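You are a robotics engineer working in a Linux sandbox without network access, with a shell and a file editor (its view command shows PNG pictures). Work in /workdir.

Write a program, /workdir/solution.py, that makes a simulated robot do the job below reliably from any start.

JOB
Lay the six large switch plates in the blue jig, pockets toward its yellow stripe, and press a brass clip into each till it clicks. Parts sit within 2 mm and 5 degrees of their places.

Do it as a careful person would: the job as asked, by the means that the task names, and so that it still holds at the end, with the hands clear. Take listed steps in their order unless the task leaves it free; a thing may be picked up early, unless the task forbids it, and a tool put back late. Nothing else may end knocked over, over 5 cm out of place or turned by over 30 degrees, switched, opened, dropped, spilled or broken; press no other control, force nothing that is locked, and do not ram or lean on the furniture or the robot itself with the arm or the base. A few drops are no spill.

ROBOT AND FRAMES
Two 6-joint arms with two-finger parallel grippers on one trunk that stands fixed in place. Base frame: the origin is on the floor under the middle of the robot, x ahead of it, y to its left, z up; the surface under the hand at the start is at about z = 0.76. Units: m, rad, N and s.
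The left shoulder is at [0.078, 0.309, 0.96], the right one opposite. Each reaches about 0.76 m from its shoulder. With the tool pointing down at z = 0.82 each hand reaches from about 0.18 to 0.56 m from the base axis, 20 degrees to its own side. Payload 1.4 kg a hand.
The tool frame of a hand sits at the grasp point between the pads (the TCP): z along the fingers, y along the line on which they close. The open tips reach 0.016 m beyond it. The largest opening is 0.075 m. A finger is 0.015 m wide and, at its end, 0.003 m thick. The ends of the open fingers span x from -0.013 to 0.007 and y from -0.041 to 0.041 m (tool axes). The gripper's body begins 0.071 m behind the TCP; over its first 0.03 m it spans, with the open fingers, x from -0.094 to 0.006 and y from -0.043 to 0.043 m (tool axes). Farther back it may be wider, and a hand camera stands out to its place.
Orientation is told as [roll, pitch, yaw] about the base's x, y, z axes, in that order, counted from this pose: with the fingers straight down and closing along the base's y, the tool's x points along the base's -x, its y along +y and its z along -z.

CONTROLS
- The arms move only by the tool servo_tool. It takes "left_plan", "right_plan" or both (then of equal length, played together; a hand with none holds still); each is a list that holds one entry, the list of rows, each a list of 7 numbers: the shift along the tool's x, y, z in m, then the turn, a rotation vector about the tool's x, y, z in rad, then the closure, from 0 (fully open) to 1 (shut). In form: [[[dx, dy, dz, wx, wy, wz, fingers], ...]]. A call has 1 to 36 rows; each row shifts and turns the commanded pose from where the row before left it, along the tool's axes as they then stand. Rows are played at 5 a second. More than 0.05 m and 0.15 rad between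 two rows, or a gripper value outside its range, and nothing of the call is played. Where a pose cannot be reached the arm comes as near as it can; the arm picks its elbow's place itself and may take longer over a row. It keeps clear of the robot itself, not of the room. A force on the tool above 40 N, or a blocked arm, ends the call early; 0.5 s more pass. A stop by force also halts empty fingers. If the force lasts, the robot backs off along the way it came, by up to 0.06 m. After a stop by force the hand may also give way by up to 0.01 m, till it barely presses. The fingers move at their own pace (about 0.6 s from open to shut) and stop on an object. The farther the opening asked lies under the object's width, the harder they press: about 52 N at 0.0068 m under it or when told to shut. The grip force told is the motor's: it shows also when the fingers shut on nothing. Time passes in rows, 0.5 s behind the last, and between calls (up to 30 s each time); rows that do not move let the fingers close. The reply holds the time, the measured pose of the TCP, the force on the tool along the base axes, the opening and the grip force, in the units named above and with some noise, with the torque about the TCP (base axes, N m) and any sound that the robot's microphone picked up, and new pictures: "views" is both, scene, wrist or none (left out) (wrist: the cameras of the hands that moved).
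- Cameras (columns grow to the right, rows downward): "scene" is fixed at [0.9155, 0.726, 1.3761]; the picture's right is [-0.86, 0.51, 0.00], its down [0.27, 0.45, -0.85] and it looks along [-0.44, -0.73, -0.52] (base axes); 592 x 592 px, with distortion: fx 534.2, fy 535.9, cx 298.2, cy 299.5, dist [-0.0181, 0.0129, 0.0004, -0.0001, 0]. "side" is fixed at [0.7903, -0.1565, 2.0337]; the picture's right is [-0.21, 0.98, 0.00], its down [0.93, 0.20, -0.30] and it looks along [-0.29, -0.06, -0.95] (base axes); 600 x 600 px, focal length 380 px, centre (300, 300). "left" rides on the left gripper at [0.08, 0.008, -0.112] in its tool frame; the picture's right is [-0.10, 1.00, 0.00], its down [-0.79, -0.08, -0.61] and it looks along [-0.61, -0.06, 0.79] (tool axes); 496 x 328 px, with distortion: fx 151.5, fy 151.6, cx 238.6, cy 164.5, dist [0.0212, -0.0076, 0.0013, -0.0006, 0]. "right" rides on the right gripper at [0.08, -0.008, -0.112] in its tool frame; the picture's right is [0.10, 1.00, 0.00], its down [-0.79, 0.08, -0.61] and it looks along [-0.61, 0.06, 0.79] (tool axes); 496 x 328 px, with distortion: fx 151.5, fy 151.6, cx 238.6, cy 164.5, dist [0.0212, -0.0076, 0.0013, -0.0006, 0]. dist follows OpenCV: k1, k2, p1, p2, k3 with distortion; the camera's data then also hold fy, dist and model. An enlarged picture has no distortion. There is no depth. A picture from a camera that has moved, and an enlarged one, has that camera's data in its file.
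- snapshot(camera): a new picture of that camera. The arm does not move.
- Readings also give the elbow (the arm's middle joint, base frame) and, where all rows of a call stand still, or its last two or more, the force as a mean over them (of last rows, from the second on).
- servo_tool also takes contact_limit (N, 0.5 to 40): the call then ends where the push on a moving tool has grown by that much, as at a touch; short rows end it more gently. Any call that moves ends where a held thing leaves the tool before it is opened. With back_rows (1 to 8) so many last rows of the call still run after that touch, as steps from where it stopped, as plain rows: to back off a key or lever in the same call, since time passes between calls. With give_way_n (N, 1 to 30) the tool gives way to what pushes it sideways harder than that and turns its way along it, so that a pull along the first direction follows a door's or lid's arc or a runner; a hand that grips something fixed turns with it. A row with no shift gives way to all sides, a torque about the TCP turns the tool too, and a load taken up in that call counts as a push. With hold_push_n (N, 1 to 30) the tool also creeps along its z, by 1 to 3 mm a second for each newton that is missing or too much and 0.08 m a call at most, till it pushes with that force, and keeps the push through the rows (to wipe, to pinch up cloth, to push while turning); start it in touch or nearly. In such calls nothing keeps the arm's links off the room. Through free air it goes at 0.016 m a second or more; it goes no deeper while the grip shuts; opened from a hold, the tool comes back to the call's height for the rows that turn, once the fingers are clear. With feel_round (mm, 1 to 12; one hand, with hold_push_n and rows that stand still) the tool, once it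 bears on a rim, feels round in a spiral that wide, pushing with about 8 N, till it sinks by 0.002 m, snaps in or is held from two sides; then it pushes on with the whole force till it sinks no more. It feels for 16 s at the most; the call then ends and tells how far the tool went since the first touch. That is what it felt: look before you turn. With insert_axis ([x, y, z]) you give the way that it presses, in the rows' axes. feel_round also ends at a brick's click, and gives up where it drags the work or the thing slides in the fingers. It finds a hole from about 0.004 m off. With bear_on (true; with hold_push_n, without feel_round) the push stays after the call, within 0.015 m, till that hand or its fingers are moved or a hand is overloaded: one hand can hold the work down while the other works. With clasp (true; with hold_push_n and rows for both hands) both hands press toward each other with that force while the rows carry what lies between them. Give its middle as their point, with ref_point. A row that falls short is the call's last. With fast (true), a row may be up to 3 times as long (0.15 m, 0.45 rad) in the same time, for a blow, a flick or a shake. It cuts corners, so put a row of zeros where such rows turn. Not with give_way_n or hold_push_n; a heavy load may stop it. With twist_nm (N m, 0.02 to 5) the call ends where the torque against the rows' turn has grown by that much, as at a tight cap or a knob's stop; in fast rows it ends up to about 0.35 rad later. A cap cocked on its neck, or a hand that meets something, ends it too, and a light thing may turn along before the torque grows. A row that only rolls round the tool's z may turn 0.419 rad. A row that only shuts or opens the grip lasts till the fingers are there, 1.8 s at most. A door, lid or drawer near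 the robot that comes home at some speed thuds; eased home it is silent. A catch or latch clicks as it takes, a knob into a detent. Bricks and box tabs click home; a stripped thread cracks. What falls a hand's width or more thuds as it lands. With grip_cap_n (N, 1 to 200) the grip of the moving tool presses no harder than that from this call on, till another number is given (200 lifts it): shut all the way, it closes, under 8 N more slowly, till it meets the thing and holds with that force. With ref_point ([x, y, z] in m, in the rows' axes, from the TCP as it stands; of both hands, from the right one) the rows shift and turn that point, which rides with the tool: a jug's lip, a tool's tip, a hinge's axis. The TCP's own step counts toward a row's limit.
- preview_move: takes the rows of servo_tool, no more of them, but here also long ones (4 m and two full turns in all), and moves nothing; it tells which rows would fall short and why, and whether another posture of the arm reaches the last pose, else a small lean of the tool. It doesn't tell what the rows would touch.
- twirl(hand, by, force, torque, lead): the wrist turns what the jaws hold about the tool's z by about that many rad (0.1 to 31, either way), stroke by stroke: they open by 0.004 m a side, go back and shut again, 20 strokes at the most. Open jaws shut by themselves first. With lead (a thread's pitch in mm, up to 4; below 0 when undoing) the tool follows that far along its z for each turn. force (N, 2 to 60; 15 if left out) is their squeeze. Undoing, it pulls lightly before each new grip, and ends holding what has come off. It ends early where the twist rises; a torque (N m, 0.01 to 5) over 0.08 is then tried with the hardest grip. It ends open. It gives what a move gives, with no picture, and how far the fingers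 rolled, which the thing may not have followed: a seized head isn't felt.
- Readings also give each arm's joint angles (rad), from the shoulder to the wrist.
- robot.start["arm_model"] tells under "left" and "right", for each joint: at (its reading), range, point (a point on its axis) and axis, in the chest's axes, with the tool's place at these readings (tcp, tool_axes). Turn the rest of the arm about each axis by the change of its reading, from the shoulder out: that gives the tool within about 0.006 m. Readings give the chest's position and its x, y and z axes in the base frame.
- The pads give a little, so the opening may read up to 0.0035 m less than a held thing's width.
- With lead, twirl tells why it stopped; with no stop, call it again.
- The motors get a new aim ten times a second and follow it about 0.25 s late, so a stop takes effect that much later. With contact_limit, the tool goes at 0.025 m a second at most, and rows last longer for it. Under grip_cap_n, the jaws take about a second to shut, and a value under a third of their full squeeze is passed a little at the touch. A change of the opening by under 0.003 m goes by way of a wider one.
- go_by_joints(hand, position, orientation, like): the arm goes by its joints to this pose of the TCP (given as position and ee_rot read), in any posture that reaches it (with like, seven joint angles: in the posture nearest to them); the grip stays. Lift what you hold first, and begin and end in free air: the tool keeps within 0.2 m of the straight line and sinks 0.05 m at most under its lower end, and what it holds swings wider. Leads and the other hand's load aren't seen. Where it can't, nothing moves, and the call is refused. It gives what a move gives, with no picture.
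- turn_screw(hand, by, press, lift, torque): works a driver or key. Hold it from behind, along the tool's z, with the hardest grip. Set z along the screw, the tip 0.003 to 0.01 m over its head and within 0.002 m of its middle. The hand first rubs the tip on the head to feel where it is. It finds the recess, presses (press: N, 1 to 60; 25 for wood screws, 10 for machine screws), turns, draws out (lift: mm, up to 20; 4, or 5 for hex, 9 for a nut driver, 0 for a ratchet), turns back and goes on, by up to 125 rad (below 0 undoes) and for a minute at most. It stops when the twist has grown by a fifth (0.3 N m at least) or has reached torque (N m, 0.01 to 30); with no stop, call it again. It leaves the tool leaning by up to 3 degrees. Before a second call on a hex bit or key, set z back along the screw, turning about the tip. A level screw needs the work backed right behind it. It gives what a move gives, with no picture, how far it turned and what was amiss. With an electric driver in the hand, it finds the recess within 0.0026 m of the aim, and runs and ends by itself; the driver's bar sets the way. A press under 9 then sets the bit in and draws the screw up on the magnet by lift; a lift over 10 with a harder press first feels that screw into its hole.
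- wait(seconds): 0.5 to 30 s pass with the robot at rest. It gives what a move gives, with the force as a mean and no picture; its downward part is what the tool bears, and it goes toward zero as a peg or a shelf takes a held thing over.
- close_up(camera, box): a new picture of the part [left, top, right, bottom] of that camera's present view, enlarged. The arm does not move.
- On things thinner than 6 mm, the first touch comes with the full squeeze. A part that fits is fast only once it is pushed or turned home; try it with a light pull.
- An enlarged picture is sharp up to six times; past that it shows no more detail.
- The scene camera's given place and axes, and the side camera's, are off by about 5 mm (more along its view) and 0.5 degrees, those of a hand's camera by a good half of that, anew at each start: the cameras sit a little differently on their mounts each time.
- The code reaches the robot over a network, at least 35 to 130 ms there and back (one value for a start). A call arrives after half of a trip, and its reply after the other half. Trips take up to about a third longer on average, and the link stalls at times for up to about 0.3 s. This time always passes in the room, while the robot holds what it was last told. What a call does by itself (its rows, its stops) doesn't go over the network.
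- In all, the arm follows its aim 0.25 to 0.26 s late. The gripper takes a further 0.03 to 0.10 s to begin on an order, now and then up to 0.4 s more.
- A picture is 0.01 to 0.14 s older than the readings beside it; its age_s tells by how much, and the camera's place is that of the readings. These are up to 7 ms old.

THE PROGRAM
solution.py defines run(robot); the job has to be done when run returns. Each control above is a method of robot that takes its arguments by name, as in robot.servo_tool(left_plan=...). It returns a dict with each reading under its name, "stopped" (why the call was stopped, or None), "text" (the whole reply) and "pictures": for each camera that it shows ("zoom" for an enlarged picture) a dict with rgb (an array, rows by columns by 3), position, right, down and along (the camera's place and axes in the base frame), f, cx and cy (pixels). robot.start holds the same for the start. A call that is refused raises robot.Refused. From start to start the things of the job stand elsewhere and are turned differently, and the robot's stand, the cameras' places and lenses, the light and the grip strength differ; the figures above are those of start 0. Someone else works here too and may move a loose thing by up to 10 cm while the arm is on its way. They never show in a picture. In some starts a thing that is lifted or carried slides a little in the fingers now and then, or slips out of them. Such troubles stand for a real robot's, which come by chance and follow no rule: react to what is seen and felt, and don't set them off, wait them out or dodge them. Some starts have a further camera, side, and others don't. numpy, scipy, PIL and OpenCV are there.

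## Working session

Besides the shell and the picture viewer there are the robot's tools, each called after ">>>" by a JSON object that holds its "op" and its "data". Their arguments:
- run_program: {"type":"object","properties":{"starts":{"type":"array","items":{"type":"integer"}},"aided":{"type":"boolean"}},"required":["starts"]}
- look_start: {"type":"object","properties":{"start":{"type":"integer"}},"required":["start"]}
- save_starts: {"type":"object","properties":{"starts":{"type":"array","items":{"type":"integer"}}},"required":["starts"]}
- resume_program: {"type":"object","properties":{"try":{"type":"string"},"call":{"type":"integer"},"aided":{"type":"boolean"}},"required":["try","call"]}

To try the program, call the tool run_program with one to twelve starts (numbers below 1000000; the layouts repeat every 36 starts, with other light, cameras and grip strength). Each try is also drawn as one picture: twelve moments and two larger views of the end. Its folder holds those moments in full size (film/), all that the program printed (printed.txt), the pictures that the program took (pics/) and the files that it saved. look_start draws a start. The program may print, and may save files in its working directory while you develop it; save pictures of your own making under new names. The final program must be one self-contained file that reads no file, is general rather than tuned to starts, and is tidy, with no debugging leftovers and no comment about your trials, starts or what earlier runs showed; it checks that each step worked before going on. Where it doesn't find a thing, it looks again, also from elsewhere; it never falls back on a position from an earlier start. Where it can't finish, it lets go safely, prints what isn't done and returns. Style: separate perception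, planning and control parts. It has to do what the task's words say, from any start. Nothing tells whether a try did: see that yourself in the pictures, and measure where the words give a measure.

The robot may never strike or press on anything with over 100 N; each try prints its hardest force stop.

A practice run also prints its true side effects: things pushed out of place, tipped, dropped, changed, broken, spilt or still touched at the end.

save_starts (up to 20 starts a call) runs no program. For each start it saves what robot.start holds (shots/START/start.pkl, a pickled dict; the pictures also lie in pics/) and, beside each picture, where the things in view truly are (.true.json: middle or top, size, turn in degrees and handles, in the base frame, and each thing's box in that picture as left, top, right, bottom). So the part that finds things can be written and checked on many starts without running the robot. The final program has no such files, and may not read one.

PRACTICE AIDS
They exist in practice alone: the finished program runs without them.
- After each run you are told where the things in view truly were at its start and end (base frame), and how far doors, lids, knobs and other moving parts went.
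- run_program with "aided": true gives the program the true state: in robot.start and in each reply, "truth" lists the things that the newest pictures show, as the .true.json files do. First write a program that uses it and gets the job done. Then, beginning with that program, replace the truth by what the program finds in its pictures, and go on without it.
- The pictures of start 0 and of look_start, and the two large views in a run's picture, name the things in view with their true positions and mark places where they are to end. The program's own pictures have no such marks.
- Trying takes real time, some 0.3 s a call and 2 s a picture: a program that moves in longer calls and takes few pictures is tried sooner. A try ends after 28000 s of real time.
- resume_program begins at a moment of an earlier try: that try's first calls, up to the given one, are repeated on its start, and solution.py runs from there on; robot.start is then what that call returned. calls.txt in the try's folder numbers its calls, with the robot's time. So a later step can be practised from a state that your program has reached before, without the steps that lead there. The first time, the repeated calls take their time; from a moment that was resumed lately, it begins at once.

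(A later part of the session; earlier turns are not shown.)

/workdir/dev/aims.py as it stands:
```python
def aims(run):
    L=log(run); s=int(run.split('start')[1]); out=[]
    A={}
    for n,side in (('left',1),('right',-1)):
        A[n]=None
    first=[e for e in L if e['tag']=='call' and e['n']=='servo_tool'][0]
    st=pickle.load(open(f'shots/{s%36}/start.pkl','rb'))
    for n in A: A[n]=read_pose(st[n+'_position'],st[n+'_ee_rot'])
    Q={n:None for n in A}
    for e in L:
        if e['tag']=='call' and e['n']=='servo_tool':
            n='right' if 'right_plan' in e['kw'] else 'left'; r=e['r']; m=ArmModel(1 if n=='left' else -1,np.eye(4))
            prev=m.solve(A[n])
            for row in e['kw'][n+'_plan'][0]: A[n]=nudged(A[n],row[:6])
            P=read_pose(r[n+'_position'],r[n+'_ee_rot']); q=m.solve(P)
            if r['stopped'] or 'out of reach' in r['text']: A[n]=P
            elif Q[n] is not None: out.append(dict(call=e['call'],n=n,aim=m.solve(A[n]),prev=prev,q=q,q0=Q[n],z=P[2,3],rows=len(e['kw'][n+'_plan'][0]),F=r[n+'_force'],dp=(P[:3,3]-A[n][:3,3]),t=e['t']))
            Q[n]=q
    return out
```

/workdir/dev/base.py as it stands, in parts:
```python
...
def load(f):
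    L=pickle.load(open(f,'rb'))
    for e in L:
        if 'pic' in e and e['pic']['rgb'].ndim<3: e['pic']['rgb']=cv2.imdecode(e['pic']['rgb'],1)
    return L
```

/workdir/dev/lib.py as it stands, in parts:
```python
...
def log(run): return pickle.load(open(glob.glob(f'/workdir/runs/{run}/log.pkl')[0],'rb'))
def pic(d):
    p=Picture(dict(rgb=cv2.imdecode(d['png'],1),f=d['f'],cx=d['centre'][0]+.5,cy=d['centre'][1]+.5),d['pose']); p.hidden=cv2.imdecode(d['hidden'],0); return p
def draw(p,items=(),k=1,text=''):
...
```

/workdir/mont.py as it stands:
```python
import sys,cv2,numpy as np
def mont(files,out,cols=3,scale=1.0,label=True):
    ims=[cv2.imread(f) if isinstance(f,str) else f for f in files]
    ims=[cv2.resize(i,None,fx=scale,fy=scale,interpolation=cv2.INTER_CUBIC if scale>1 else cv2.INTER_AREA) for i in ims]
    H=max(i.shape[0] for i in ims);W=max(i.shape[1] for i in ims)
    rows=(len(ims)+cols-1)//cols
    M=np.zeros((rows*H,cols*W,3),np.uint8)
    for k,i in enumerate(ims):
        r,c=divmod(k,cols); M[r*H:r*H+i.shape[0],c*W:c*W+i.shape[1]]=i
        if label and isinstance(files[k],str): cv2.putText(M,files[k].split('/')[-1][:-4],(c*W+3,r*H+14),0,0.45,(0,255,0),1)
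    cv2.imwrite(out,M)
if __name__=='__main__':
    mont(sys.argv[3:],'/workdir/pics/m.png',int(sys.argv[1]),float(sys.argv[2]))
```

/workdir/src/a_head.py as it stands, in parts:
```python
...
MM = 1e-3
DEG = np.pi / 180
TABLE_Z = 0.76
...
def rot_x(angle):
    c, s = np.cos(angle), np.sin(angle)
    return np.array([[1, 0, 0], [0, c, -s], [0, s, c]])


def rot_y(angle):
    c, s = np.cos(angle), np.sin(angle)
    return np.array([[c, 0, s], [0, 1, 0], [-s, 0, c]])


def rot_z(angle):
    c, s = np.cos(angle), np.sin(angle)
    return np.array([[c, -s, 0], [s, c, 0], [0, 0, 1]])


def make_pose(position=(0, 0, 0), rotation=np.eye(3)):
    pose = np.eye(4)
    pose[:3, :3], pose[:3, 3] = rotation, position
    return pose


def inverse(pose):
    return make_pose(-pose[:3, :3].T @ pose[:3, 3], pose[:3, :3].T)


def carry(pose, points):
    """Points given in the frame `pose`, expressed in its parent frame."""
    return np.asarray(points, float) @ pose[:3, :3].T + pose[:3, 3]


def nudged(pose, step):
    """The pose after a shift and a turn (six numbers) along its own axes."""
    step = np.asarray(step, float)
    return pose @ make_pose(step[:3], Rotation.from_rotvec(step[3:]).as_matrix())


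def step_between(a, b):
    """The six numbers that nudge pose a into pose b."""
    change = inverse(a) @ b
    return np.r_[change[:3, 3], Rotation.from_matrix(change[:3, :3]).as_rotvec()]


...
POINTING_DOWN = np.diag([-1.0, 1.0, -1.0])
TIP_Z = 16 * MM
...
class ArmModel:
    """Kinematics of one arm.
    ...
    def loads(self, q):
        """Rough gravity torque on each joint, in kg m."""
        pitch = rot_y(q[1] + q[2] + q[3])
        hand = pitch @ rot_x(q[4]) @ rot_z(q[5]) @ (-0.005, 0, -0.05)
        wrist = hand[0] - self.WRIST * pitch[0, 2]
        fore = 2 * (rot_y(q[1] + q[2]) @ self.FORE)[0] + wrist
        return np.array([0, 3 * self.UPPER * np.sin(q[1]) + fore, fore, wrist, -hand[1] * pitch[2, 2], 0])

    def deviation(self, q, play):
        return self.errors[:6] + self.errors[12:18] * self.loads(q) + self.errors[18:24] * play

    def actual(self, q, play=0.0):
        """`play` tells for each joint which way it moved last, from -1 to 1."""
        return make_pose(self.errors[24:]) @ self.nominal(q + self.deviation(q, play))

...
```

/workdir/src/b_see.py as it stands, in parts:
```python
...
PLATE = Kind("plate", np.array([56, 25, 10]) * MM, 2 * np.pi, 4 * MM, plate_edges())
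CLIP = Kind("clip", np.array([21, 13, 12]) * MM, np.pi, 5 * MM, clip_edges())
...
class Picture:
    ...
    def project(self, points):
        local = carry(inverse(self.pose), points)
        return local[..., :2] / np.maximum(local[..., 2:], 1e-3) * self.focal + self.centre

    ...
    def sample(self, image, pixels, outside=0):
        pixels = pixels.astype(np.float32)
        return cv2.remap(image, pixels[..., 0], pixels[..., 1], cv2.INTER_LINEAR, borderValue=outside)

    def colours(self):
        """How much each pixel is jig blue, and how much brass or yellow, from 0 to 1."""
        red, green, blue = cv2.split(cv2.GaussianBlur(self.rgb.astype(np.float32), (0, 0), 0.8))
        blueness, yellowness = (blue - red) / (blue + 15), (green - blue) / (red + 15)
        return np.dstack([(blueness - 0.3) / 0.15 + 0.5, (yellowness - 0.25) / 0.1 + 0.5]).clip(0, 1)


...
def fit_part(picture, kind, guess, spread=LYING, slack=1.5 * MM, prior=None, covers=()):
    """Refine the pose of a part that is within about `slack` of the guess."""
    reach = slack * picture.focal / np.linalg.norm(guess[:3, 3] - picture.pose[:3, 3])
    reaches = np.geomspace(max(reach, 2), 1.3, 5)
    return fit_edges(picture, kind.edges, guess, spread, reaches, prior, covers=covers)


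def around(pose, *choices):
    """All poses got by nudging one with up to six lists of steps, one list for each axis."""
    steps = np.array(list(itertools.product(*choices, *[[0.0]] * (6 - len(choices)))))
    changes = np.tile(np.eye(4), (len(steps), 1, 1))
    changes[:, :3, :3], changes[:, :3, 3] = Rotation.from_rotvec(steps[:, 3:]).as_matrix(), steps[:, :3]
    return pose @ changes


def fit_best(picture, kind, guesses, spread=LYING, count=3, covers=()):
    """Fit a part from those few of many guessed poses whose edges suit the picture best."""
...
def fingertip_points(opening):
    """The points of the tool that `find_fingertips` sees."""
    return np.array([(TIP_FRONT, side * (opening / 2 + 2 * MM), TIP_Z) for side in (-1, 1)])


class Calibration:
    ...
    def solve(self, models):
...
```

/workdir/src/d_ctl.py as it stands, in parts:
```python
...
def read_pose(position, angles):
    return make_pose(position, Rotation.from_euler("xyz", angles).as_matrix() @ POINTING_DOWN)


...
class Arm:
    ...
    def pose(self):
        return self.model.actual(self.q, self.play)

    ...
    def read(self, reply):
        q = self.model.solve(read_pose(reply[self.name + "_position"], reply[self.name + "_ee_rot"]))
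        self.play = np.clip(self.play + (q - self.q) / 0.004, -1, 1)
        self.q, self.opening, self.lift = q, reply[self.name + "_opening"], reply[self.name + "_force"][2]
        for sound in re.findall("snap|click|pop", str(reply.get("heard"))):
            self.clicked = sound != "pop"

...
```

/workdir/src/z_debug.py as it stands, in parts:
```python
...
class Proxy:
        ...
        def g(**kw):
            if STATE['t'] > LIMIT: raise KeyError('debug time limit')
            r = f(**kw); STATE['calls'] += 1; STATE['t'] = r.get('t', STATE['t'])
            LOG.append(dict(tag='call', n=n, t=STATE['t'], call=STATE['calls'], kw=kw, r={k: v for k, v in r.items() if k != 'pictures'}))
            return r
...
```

```bash
cd /workdir && cat > /tmp/hov.py <<'E'
exec(open('/workdir/dev/lib.py').read())
import os
rows=[];ims=[]
for run in sorted(os.listdir('runs')):
    if run[:3]!='017': continue
    for e in log(run):
        if e['tag']=='move': mv=e
        if e['tag']=='hover' and e['kind']=='plate':
            p=pic(e['picture']); g=e['was']; st=np.arange(-4,5)*MM
            f=fit_best(p,PLATE,around(g,st,st,np.arange(-9,7,3)*MM,[0],[0],(-.06,0,.06)),np.array([5*MM,5*MM,5*MM,.02,.02,.15]),count=4)
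            d=step_between(g,f.pose); side=1 if mv['arm']=='left' else -1
            r=np.hypot(*(g[:2,3]-(.06,.3*side)))
            rows.append((r,mv['grasp'][1]/DEG,mv['grasp'][0],e['fit']['score'],f.score,d[2]*1e3,d[3]*1e3,d[4]*1e3,int(run[9:]),e['call']))
            if e['fit']['score']<0.55 and len(ims)<9 and (run!='017_start25' or len(ims)%2): ims.append(draw(p,[(PLATE.edges,f.pose)],1,f"{run[4:]} {e['call']} {e['fit']['score']:.2f}>{f.score:.2f} z{d[2]*1e3:.1f}"))
rows=np.array(sorted(rows))
for r in rows[::2]: print('r%.2f t%2.0f q%d %.2f>%.2f z%5.1f %4.0f %4.0f s%d c%d'%tuple(r))
mont(ims,'pics/m.png',3,1)
E
python3 /tmp/hov.py
```

```text
r0.28 t 0 q0 1.00>0.93 z  1.1   -0    6 s25 c162
r0.30 t 0 q0 0.90>0.90 z  0.0    5   -4 s2 c266
r0.33 t 0 q0 0.67>0.92 z  1.9    6    4 s14 c232
r0.35 t 0 q1 0.74>1.00 z  1.6   22   -9 s2 c447
r0.36 t 0 q0 0.94>1.00 z  1.4    1    6 s7 c212
r0.37 t 0 q0 0.96>0.96 z -0.1    4    9 s0 c152
r0.38 t 0 q0 0.89>0.91 z -0.5    0   -1 s14 c125
r0.39 t 0 q0 0.95>0.91 z  2.7    8   -2 s8 c248
r0.40 t 0 q1 0.91>0.93 z -0.3   13    4 s25 c133
r0.41 t 0 q0 0.88>0.94 z -0.2    5    8 s2 c123
r0.42 t 0 q0 0.90>0.90 z -0.7    5    1 s0 c273
r0.43 t 0 q0 0.84>0.92 z -1.2   -6    1 s14 c321
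r0.43 t 0 q1 0.96>0.96 z -0.5    3   -2 s14 c178
r0.44 t 0 q1 0.90>1.00 z  0.9    9   -1 s7 c146
r0.44 t 0 q0 0.91>0.93 z  0.4   -0    5 s1 c231
r0.45 t 0 q0 0.79>0.87 z -1.4   -6    3 s0 c125
r0.46 t 0 q1 0.80>1.00 z -1.0   17   -4 s25 c231
r0.47 t 0 q0 0.89>0.86 z -0.3   -3   -3 s30 c151
r0.48 t 9 q0 0.78>0.78 z -2.8    1   -9 s30 c178
r0.49 t 6 q0 0.82>0.88 z -1.2    2   -3 s2 c396
r0.49 t 0 q1 0.71>0.95 z -2.2    6   -6 s25 c181
r0.49 t 0 q0 0.65>0.84 z -1.7    4    3 s8 c141
r0.50 t 0 q1 0.90>0.90 z -0.6    9  -10 s7 c164
r0.50 t15 q0 0.58>0.90 z -3.1    1   -3 s8 c269
r0.50 t15 q1 0.76>0.93 z -2.9   12   -2 s14 c273
r0.51 t 0 q3 0.92>0.94 z  0.7   -3    0 s1 c198
r0.52 t 0 q0 0.62>0.97 z -3.4    0   12 s0 c183
r0.52 t21 q1 0.88>0.88 z -0.9   -6  -14 s30 c233
r0.52 t 0 q0 0.44>0.95 z -3.3    2   13 s0 c239
r0.53 t18 q1 0.87>0.91 z -0.8   -7   -8 s1 c271
r0.54 t21 q1 0.81>0.90 z -1.5   -7  -16 s8 c300
r0.57 t33 q2 0.64>0.91 z -2.7   -4   -1 s2 c286
r0.57 t21 q1 0.87>0.94 z -1.6    3  -11 s7 c309
r0.57 t21 q0 0.61>0.92 z -2.4    4   26 s0 c308
r0.58 t30 q1 0.92>0.98 z -0.9    2    1 s1 c216
r0.58 t21 q0 0.54>1.00 z -3.5   -3   12 s25 c286
r0.58 t21 q0 0.44>0.98 z -3.4   -3   12 s25 c274
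r0.58 t21 q0 0.36>1.00 z -3.4   -3   11 s25 c302
r0.58 t21 q0 0.41>1.00 z -3.6   -1   14 s25 c338
r0.59 t30 q1 0.52>0.86 z -3.1   -6  -19 s14 c304
```

View /workdir/pics/m.png

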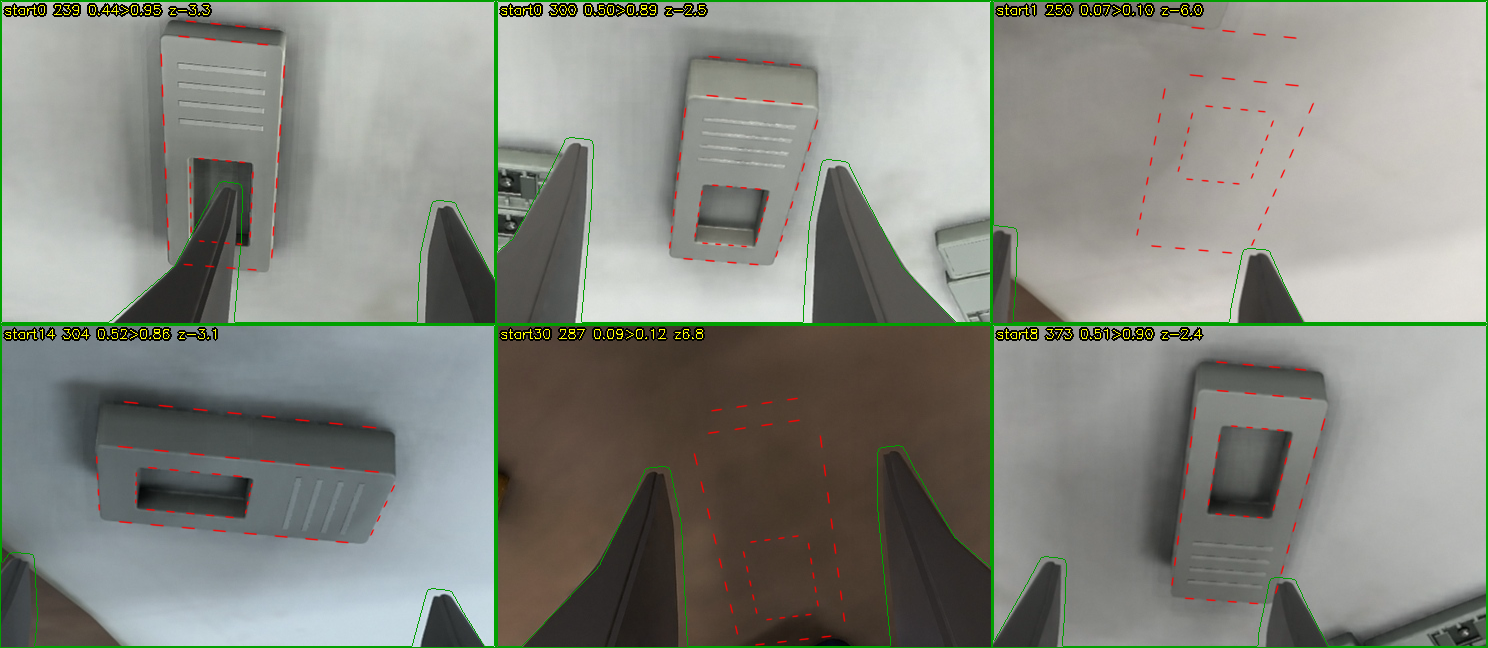

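```bash
cd /workdir && cat > /tmp/pool0.py <<'E'
exec(open('/workdir/dev/lib.py').read())
import os
D={}
for run in sorted(os.listdir('runs')):
    if run[:3]!='017': continue
    L=log(run); n=int(run[9:])
    st=None
    ms={s:ArmModel(1 if s=='left' else -1,np.eye(4)) for s in('left','right')}
    q={s:None for s in ms}; play={s:np.zeros(6) for s in ms}; d=dict(jig=[],plate=[],touch=[],tips=[]); cam=None; mounts={}
    for e in L:
        t=e['tag']
        if t=='call':
            if e['n']=='close_up': cam=e['kw']['camera']
            else:
                s='left' if 'left_plan' in e['kw'] else 'right'
                qq=ms[s].solve(read_pose(e['r'][s+'_position'],e['r'][s+'_ee_rot']))
                if q[s] is not None: play[s]=np.clip(play[s]+(qq-q[s])/.004,-1,1)
                q[s]=qq
        elif t in('jig','findjig','touch') and e['fit'] and e['fit']['score']>.8:
            seen=inverse(e['picture']['pose'])@e['fit']['pose']
            d['jig'].append((cam,q[cam],play[cam].copy(),seen))
            if t=='touch': d['touch'].append((cam,inverse(seen)))
            if t=='findjig' and cam not in mounts:
                m=ms[cam]; mounts[cam]=inverse(m.actual(q[cam],play[cam]))@e['picture']['pose']
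        elif t=='tips' and e['pixels'] is not None:
            d['tips'].append((cam,e['opening'],(e['pixels']-e['picture']['centre'])/e['picture']['f']))
        elif t=='cal': d['errors']=e['errors']; d['jigpose']=e['jig']
        elif t=='hover' and e['kind']=='plate':
            p=pic(e['picture']); g=e['was']; st=np.arange(-4,5)*MM
            f=fit_best(p,PLATE,around(g,st,st,np.arange(-6,4,3)*MM,[0],[0],(-.06,0,.06)),np.array([5*MM,5*MM,5*MM,.02,.02,.15]),count=4)
            if f.score>.8: d['plate'].append((cam,q[cam],play[cam].copy(),inverse(p.pose)@f.pose,'h'))
        elif t=='examine':
            for f in e['fits']:
                if f['kind']=='plate':
                    p=pic(e['picture']); f=fit_part(p,PLATE,f['pose'],np.array([9*MM,9*MM,9*MM,.02,.02,.15]))
                    if f.score>.85 and p.focal/np.linalg.norm(f.pose[:3,3]-p.pose[:3,3])>2000: d['plate'].append((cam,q[cam],play[cam].copy(),inverse(p.pose)@f.pose,'e'))
    d['mounts']=mounts; D[n]=d; print(n,{k:len(v) for k,v in d.items()})
pickle.dump(D,open('/tmp/pool.pkl','wb'))
for n,d in D.items():
    for e in d['errors']: print(n,((e-ArmModel.TYPICAL)/ArmModel.SPREAD)[[1,2,3,6,7,8,9,10,13,14,15,16,19,20,21,24,25,26]].round(1))
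E
python3 /tmp/pool0.py
```

```text
0 {'jig': 19, 'plate': 20, 'touch': 2, 'tips': 4, 'errors': 2, 'jigpose': 4, 'mounts': 2}
1 {'jig': 19, 'plate': 12, 'touch': 2, 'tips': 4, 'errors': 2, 'jigpose': 4, 'mounts': 2}
14 {'jig': 15, 'plate': 15, 'touch': 1, 'tips': 4, 'errors': 2, 'jigpose': 4, 'mounts': 1}
2 {'jig': 16, 'plate': 20, 'touch': 1, 'tips': 4, 'errors': 2, 'jigpose': 4, 'mounts': 1}
25 {'jig': 19, 'plate': 27, 'touch': 2, 'tips': 4, 'errors': 2, 'jigpose': 4, 'mounts': 2}
30 {'jig': 20, 'plate': 10, 'touch': 2, 'tips': 4, 'errors': 2, 'jigpose': 4, 'mounts': 2}
7 {'jig': 18, 'plate': 19, 'touch': 2, 'tips': 4, 'errors': 2, 'jigpose': 4, 'mounts': 2}
8 {'jig': 18, 'plate': 14, 'touch': 2, 'tips': 4, 'errors': 2, 'jigpose': 4, 'mounts': 2}
0 [ 0.1 -0.6  0.6  0.2 -0.2 -1.5 -1.1  0.8 -0.4 -0.1 -0.8  0.7 -0.1  0.6  0.4 -0.  -0.   0. ]
0 [ 0.2 -0.5  0.7 -0.2  0.1  0.2 -0.8  0.4  0.2  0.1 -1.5  0.7 -0.3 -0.1 -0.3  0.   0.   0.3]
1 [-0.1 -0.8  0.2  0.  -1.6 -1.3 -0.6  0.2 -0.3  0.1 -0.4  0.5 -0.7 -0.6 -0.4 -0.3 -0.1 -0. ]
1 [ 0.3 -0.6  0.1 -0.3 -0.5 -0.5 -0.6 -0.  -1.2 -0.   0.   0.7  0.8 -0.3  0.6  0.3  0.1  0.3]
14 [-0.5 -0.2  0.6 -1.2 -0.5 -0.9  0.2 -0.8  0.   0.   0.4  0.5 -0.   0.6 -0.7 -0.1 -0.3 -0.2]
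14 [ 0.1 -0.3  1.   0.9  0.7 -3.6 -0.9 -1.8 -0.1  0.3 -0.7  0.5 -0.8  0.  -0.1  0.1  0.3  0.1]
2 [-0.4  0.   1.2  0.8 -0.3  0.6 -0.7 -1.4 -0.2 -0.1 -0.1  0.1 -0.1 -0.4  0.9  0.1 -0.  -0.1]
2 [-1.2  0.6  0.8 -0.6 -0.3  0.3 -1.1 -0.6  0.5 -0.  -1.2  0.3  1.9  0.3  0.1 -0.1  0.  -0.5]
25 [ 0.6 -0.8 -0.  -0.5 -0.1  0.1 -1.8 -0.6 -0.8 -0.  -1.   1.   1.1  0.1 -0.2  0.1  0.1  0.7]
25 [-0.1 -0.2 -0.1  0.2  0.4  0.  -0.3  0.4  0.   0.2 -0.9  0.4 -0.8 -0.5 -0.4 -0.1 -0.1  0.3]
30 [-0.  -0.5  0.8 -0.5  0.  -0.6 -0.8 -0.6 -0.3 -0.1 -0.2  0.3 -0.5  0.1  0.4  0.5 -0.1 -0.2]
30 [-0.2 -0.2 -0.4  0.4 -0.5 -3.  -0.8  0.8  0.1  0.2 -0.8  0.2 -0.4 -0.3 -0.4 -0.5  0.1  0.4]
7 [-0.4 -0.4 -0.   0.6 -0.2 -1.4 -0.6  0.6 -0.1 -0.2 -1.4  0.6  0.6  0.7  1.  -0.8 -0.1  0. ]
7 [-0.2 -1.3  1.7 -0.1 -0.   0.7 -0.2 -0.3  0.4 -0.3 -1.   0.4 -0.8  0.3  0.6  0.8  0.1 -1. ]
8 [ 0.1 -1.  -0.3 -1.2 -1.1 -1.1 -0.5 -0.5 -0.7  0.1 -0.6  0.7  0.1  0.4  0.5 -0.5  0.1  0. ]
8 [-0.1 -0.5  0.2 -0.2  1.2 -0.3 -1.1 -1.  -0.5  0.2 -0.5  0.7  0.8  0.5  0.5  0.5 -0.1  0. ]
```

```bash
cd /workdir && cat > /tmp/pool1.py <<'E'
exec(open('/workdir/dev/lib.py').read())
from scipy.sparse import lil_matrix
D={n:d for n,d in pickle.load(open('/tmp/pool.pkl','rb')).items() if len(d['mounts'])==2}
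N=len(ArmModel.TYPICAL)
names=['dU','dFx','dFz','dW','dTx','dTz','dR','s_up','s_fore','s_hand','e_hand','w_const','fscale','platez','w_z','baseflex','sh_cos','el_cos']
GS=np.array([.003]*7+[.02,.02,.1,.1,.01,.01,.001,.01,.01,.02,.02])
class M(ArmModel):
    g=np.zeros(len(names))
    def actual(s,q,play=0.):
        g=s.g; pitch=rot_y(q[1]+q[2]+q[3]); R=pitch@rot_x(q[4])@rot_z(q[5])
        dev=s.deviation(q,play).copy(); l=s.loads(q)
        dev[1]+=g[7]*np.sin(q[1])+g[8]*l[2]+g[9]*l[3]+g[16]*np.cos(q[1]); dev[2]+=g[10]*l[3]+g[17]*np.sin(q[1]+q[2]); dev[3]+=g[11]*R[0,0]+g[14]*R[0,2]
        p=q+dev; turn=rot_z(p[0])@rot_y(g[15]*l[1]); place=s.base+turn@(s.RADIAL+g[6],0,0)
        for a,link in zip(p[1:4],((0,0,s.UPPER+g[0]),s.FORE+(g[1],0,g[2]),(0,0,-s.WRIST+g[3]))):
            turn=turn@rot_y(a); place=place+turn@link
        turn=turn@rot_x(p[4])@rot_z(p[5])
        return make_pose(s.errors[24:])@make_pose(place+turn@(s.TOOL+(g[4],0,g[5])),turn@POINTING_DOWN)
def res(d,x,g,useplate=True,det=False):
    M.g=g*GS; out=[x[3:]]; jig=nudged(d['jigpose'],(x[0]*.01,x[1]*.01,0,0,0,x[2]*.02)); ms={}
    for i,s in enumerate(('left','right')):
        m=M(1-2*i,d['mounts'][s]); m.errors=ArmModel.TYPICAL+x[3+i*N:3+(i+1)*N]*ArmModel.SPREAD; ms[s]=(m,m.mount)
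    def sc(seen): seen=seen.copy(); seen[2,3]*=1+M.g[12]; return seen
    r=[]
    for s,q,pl,seen in d['jig']: r.append(step_between(jig,ms[s][0].actual(q,pl)@ms[s][1]@sc(seen))/(.4e-3,.4e-3,.5e-3,.002,.004,.0015))
    for s,c in d['touch']: r.append(carry(inverse(sc(inverse(c)))@inverse(ms[s][1]),[(0,0,TIP_Z)])[:,2]/1e-4)
    for s,o,rays in d['tips']:
        l=carry(inverse(ms[s][1]),fingertip_points(o)); r.append((l[:,:2]/l[:,2:]*(1+M.g[12])-rays).ravel()/.001)
    P=[]
    for s,q,pl,seen,k in d['plate']:
        p=ms[s][0].actual(q,pl)@ms[s][1]@sc(seen); z=p[2,3]-TABLE_Z-M.g[13]*np.linalg.norm(seen[:3,3])/.15
        P.append((np.hypot(*(p[:2,3]-ms[s][0].base[:2])),z*1e3,k=='h'))
        if useplate: r.append([z/(.6e-3 if k=='h' else 1.2e-3)])
    if det: return np.array(P)
    r=np.concatenate(r); return np.r_[x[3:],r/(1+(r/3)**2)**.25]
X0={n:np.r_[0,0,0,((np.array(d['errors'])-ArmModel.TYPICAL)/ArmModel.SPREAD).ravel()] for n,d in D.items()}
def jac(f,x):
    r=f(x); return r,np.array([(f(x+1e-4*e)-r)/1e-4 for e in np.eye(len(x))]).T
def fit(free,useplate=True,g=None,its=3):
    g=np.zeros(len(names)) if g is None else g; X={n:x.copy() for n,x in X0.items()}; idx=[names.index(a) for a in free]
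    for it in range(its):
        H=np.eye(len(idx)); b=g[idx].copy(); st={}
        for n,d in D.items():
            r,A=jac(lambda x:res(d,x,g,useplate),X[n]); Ai=np.linalg.pinv(A)
            def fg(v): gg=g.copy(); gg[idx]=v; return res(d,X[n],gg,useplate)
            B=jac(fg,g[idx])[1] if idx else np.zeros((len(r),0))
            Pm=B-A@(Ai@B); H+=Pm.T@Pm; b+=Pm.T@r; st[n]=(Ai,r,B)
        dg=-np.linalg.solve(H,b) if idx else np.zeros(0); g[idx]+=dg
        for n in D: Ai,r,B=st[n]; X[n]-=Ai@(r+B@dg)
    cost=sum((res(d,X[n],g,useplate)**2).sum() for n,d in D.items())
    P=np.concatenate([res(d,X[n],g,det=True) for n,d in D.items()]); h=P[P[:,2]==1]
    print(free if len(free)<5 else 'all',useplate,'cost %.0f'%cost,'hover z rms %.2f'%np.sqrt((h[:,1]**2).mean()),'slope/mean',np.polyfit(h[:,0]-.45,h[:,1],1).round(1),{a:round(float(g[names.index(a)]*GS[names.index(a)]),4) for a in free})
    return g,X
if __name__=='__main__':
    fit([],False); fit([]); g,X=fit(names); fit([],False,g)
    E=np.array([x[3:].reshape(2,N) for x in X.values()]).reshape(-1,N); print(E.mean(0).round(1)); print(E.std(0).round(1))
E
time python3 /tmp/pool1.py
```

```text
[] False cost 1049 hover z rms 2.14 slope/mean [-15.   -0.8] {}
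[] True cost 1213 hover z rms 0.65 slope/mean [-1.7 -0.1] {}
all True cost 960 hover z rms 0.62 slope/mean [0.3 0. ] {'dU': -0.0014, 'dFx': -0.0011, 'dFz': -0.0016, 'dW': 0.0044, 'dTx': 0.0015, 'dTz': -0.0027, 'dR': 0.0054, 's_up': -0.0002, 's_fore': -0.0107, 's_hand': 0.048, 'e_hand': -0.093, 'w_const': 0.0016, 'fscale': -0.0047, 'platez': 0.0, 'w_z': -0.0001, 'baseflex': -0.0024, 'sh_cos': 0.002, 'el_cos': -0.0029}
[] False cost 1920 hover z rms 1.11 slope/mean [-0.5 -0.2] {}
[-0.  -0.3  0.1  0.2  0.1 -0.2 -0.2 -0.2 -0.5 -0.6  0.1 -0.   0.  -0.   0.  -0.   0.1  0.   0.   0.1  0.3  0.  -0.   0.5  0.   0.  -0.2]
[0.4 0.3 0.4 0.6 0.5 0.8 0.6 0.7 1.  0.5 0.6 0.5 0.  0.6 0.2 0.5 0.3 0.  0.3 0.5 0.5 0.5 0.3 0.4 0.5 0.1 0.5]
real	1m14.995s
user	1m23.114s
sys	0m0.126s
```

```bash
cd /workdir && cat > /tmp/pool2.py <<'E'
exec(open('/tmp/pool1.py').read().replace("__name__=='__main__'","0"))
for free in ([['fscale'],['dR'],['s_up','s_fore','s_hand','e_hand'],['fscale','dR']] if sys.argv[1]=='a' else [['e_hand'],['dW','dTz'],['fscale','s_fore','s_hand','e_hand'],['dU','dFx','dFz']]):
    g,X=fit(free,its=4)
    X0b=dict(X0); X0.update(X); fit([],False,g,its=4); X0.update(X0b)
E
(python3 /tmp/pool2.py a > /tmp/pa.txt &  python3 /tmp/pool2.py b > /tmp/pb.txt; wait); cat /tmp/pa.txt /tmp/pb.txt
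```

```text
['fscale'] True cost 1143 hover z rms 0.62 slope/mean [-1.5 -0. ] {'fscale': 0.0108}
[] False cost 1002 hover z rms 1.82 slope/mean [-12.7  -0.6] {}
['dR'] True cost 1118 hover z rms 0.62 slope/mean [-1.4 -0.1] {'dR': 0.0053}
[] False cost 981 hover z rms 1.73 slope/mean [-11.6  -0.6] {}
['s_up', 's_fore', 's_hand', 'e_hand'] True cost 1121 hover z rms 0.68 slope/mean [-0.4 -0. ] {'s_up': -0.0124, 's_fore': 0.0217, 's_hand': -0.0331, 'e_hand': -0.0487}
[] False cost 999 hover z rms 1.24 slope/mean [-4.5 -0.2] {}
['fscale', 'dR'] True cost 1081 hover z rms 0.61 slope/mean [-1.3 -0. ] {'fscale': 0.0082, 'dR': 0.0044}
[] False cost 953 hover z rms 1.58 slope/mean [-10.5  -0.5] {}
['e_hand'] True cost 1188 hover z rms 0.65 slope/mean [-0.7 -0.1] {'e_hand': -0.0411}
[] False cost 1044 hover z rms 1.82 slope/mean [-10.7  -0.7] {}
['dW', 'dTz'] True cost 1188 hover z rms 0.64 slope/mean [-1.4 -0.1] {'dW': -0.0043, 'dTz': 0.0024}
[] False cost 1038 hover z rms 1.95 slope/mean [-13.2  -0.7] {}
['fscale', 's_fore', 's_hand', 'e_hand'] True cost 1126 hover z rms 0.63 slope/mean [-0.7 -0.1] {'fscale': 0.0102, 's_fore': 0.001, 's_hand': -0.0031, 'e_hand': -0.0316}
[] False cost 997 hover z rms 1.59 slope/mean [-9.3 -0.5] {}
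['dU', 'dFx', 'dFz'] True cost 1209 hover z rms 0.65 slope/mean [-1.6 -0.1] {'dU': 0.0001, 'dFx': -0.0004, 'dFz': 0.0021}
[] False cost 1044 hover z rms 2.17 slope/mean [-15.1  -0.8] {}
```

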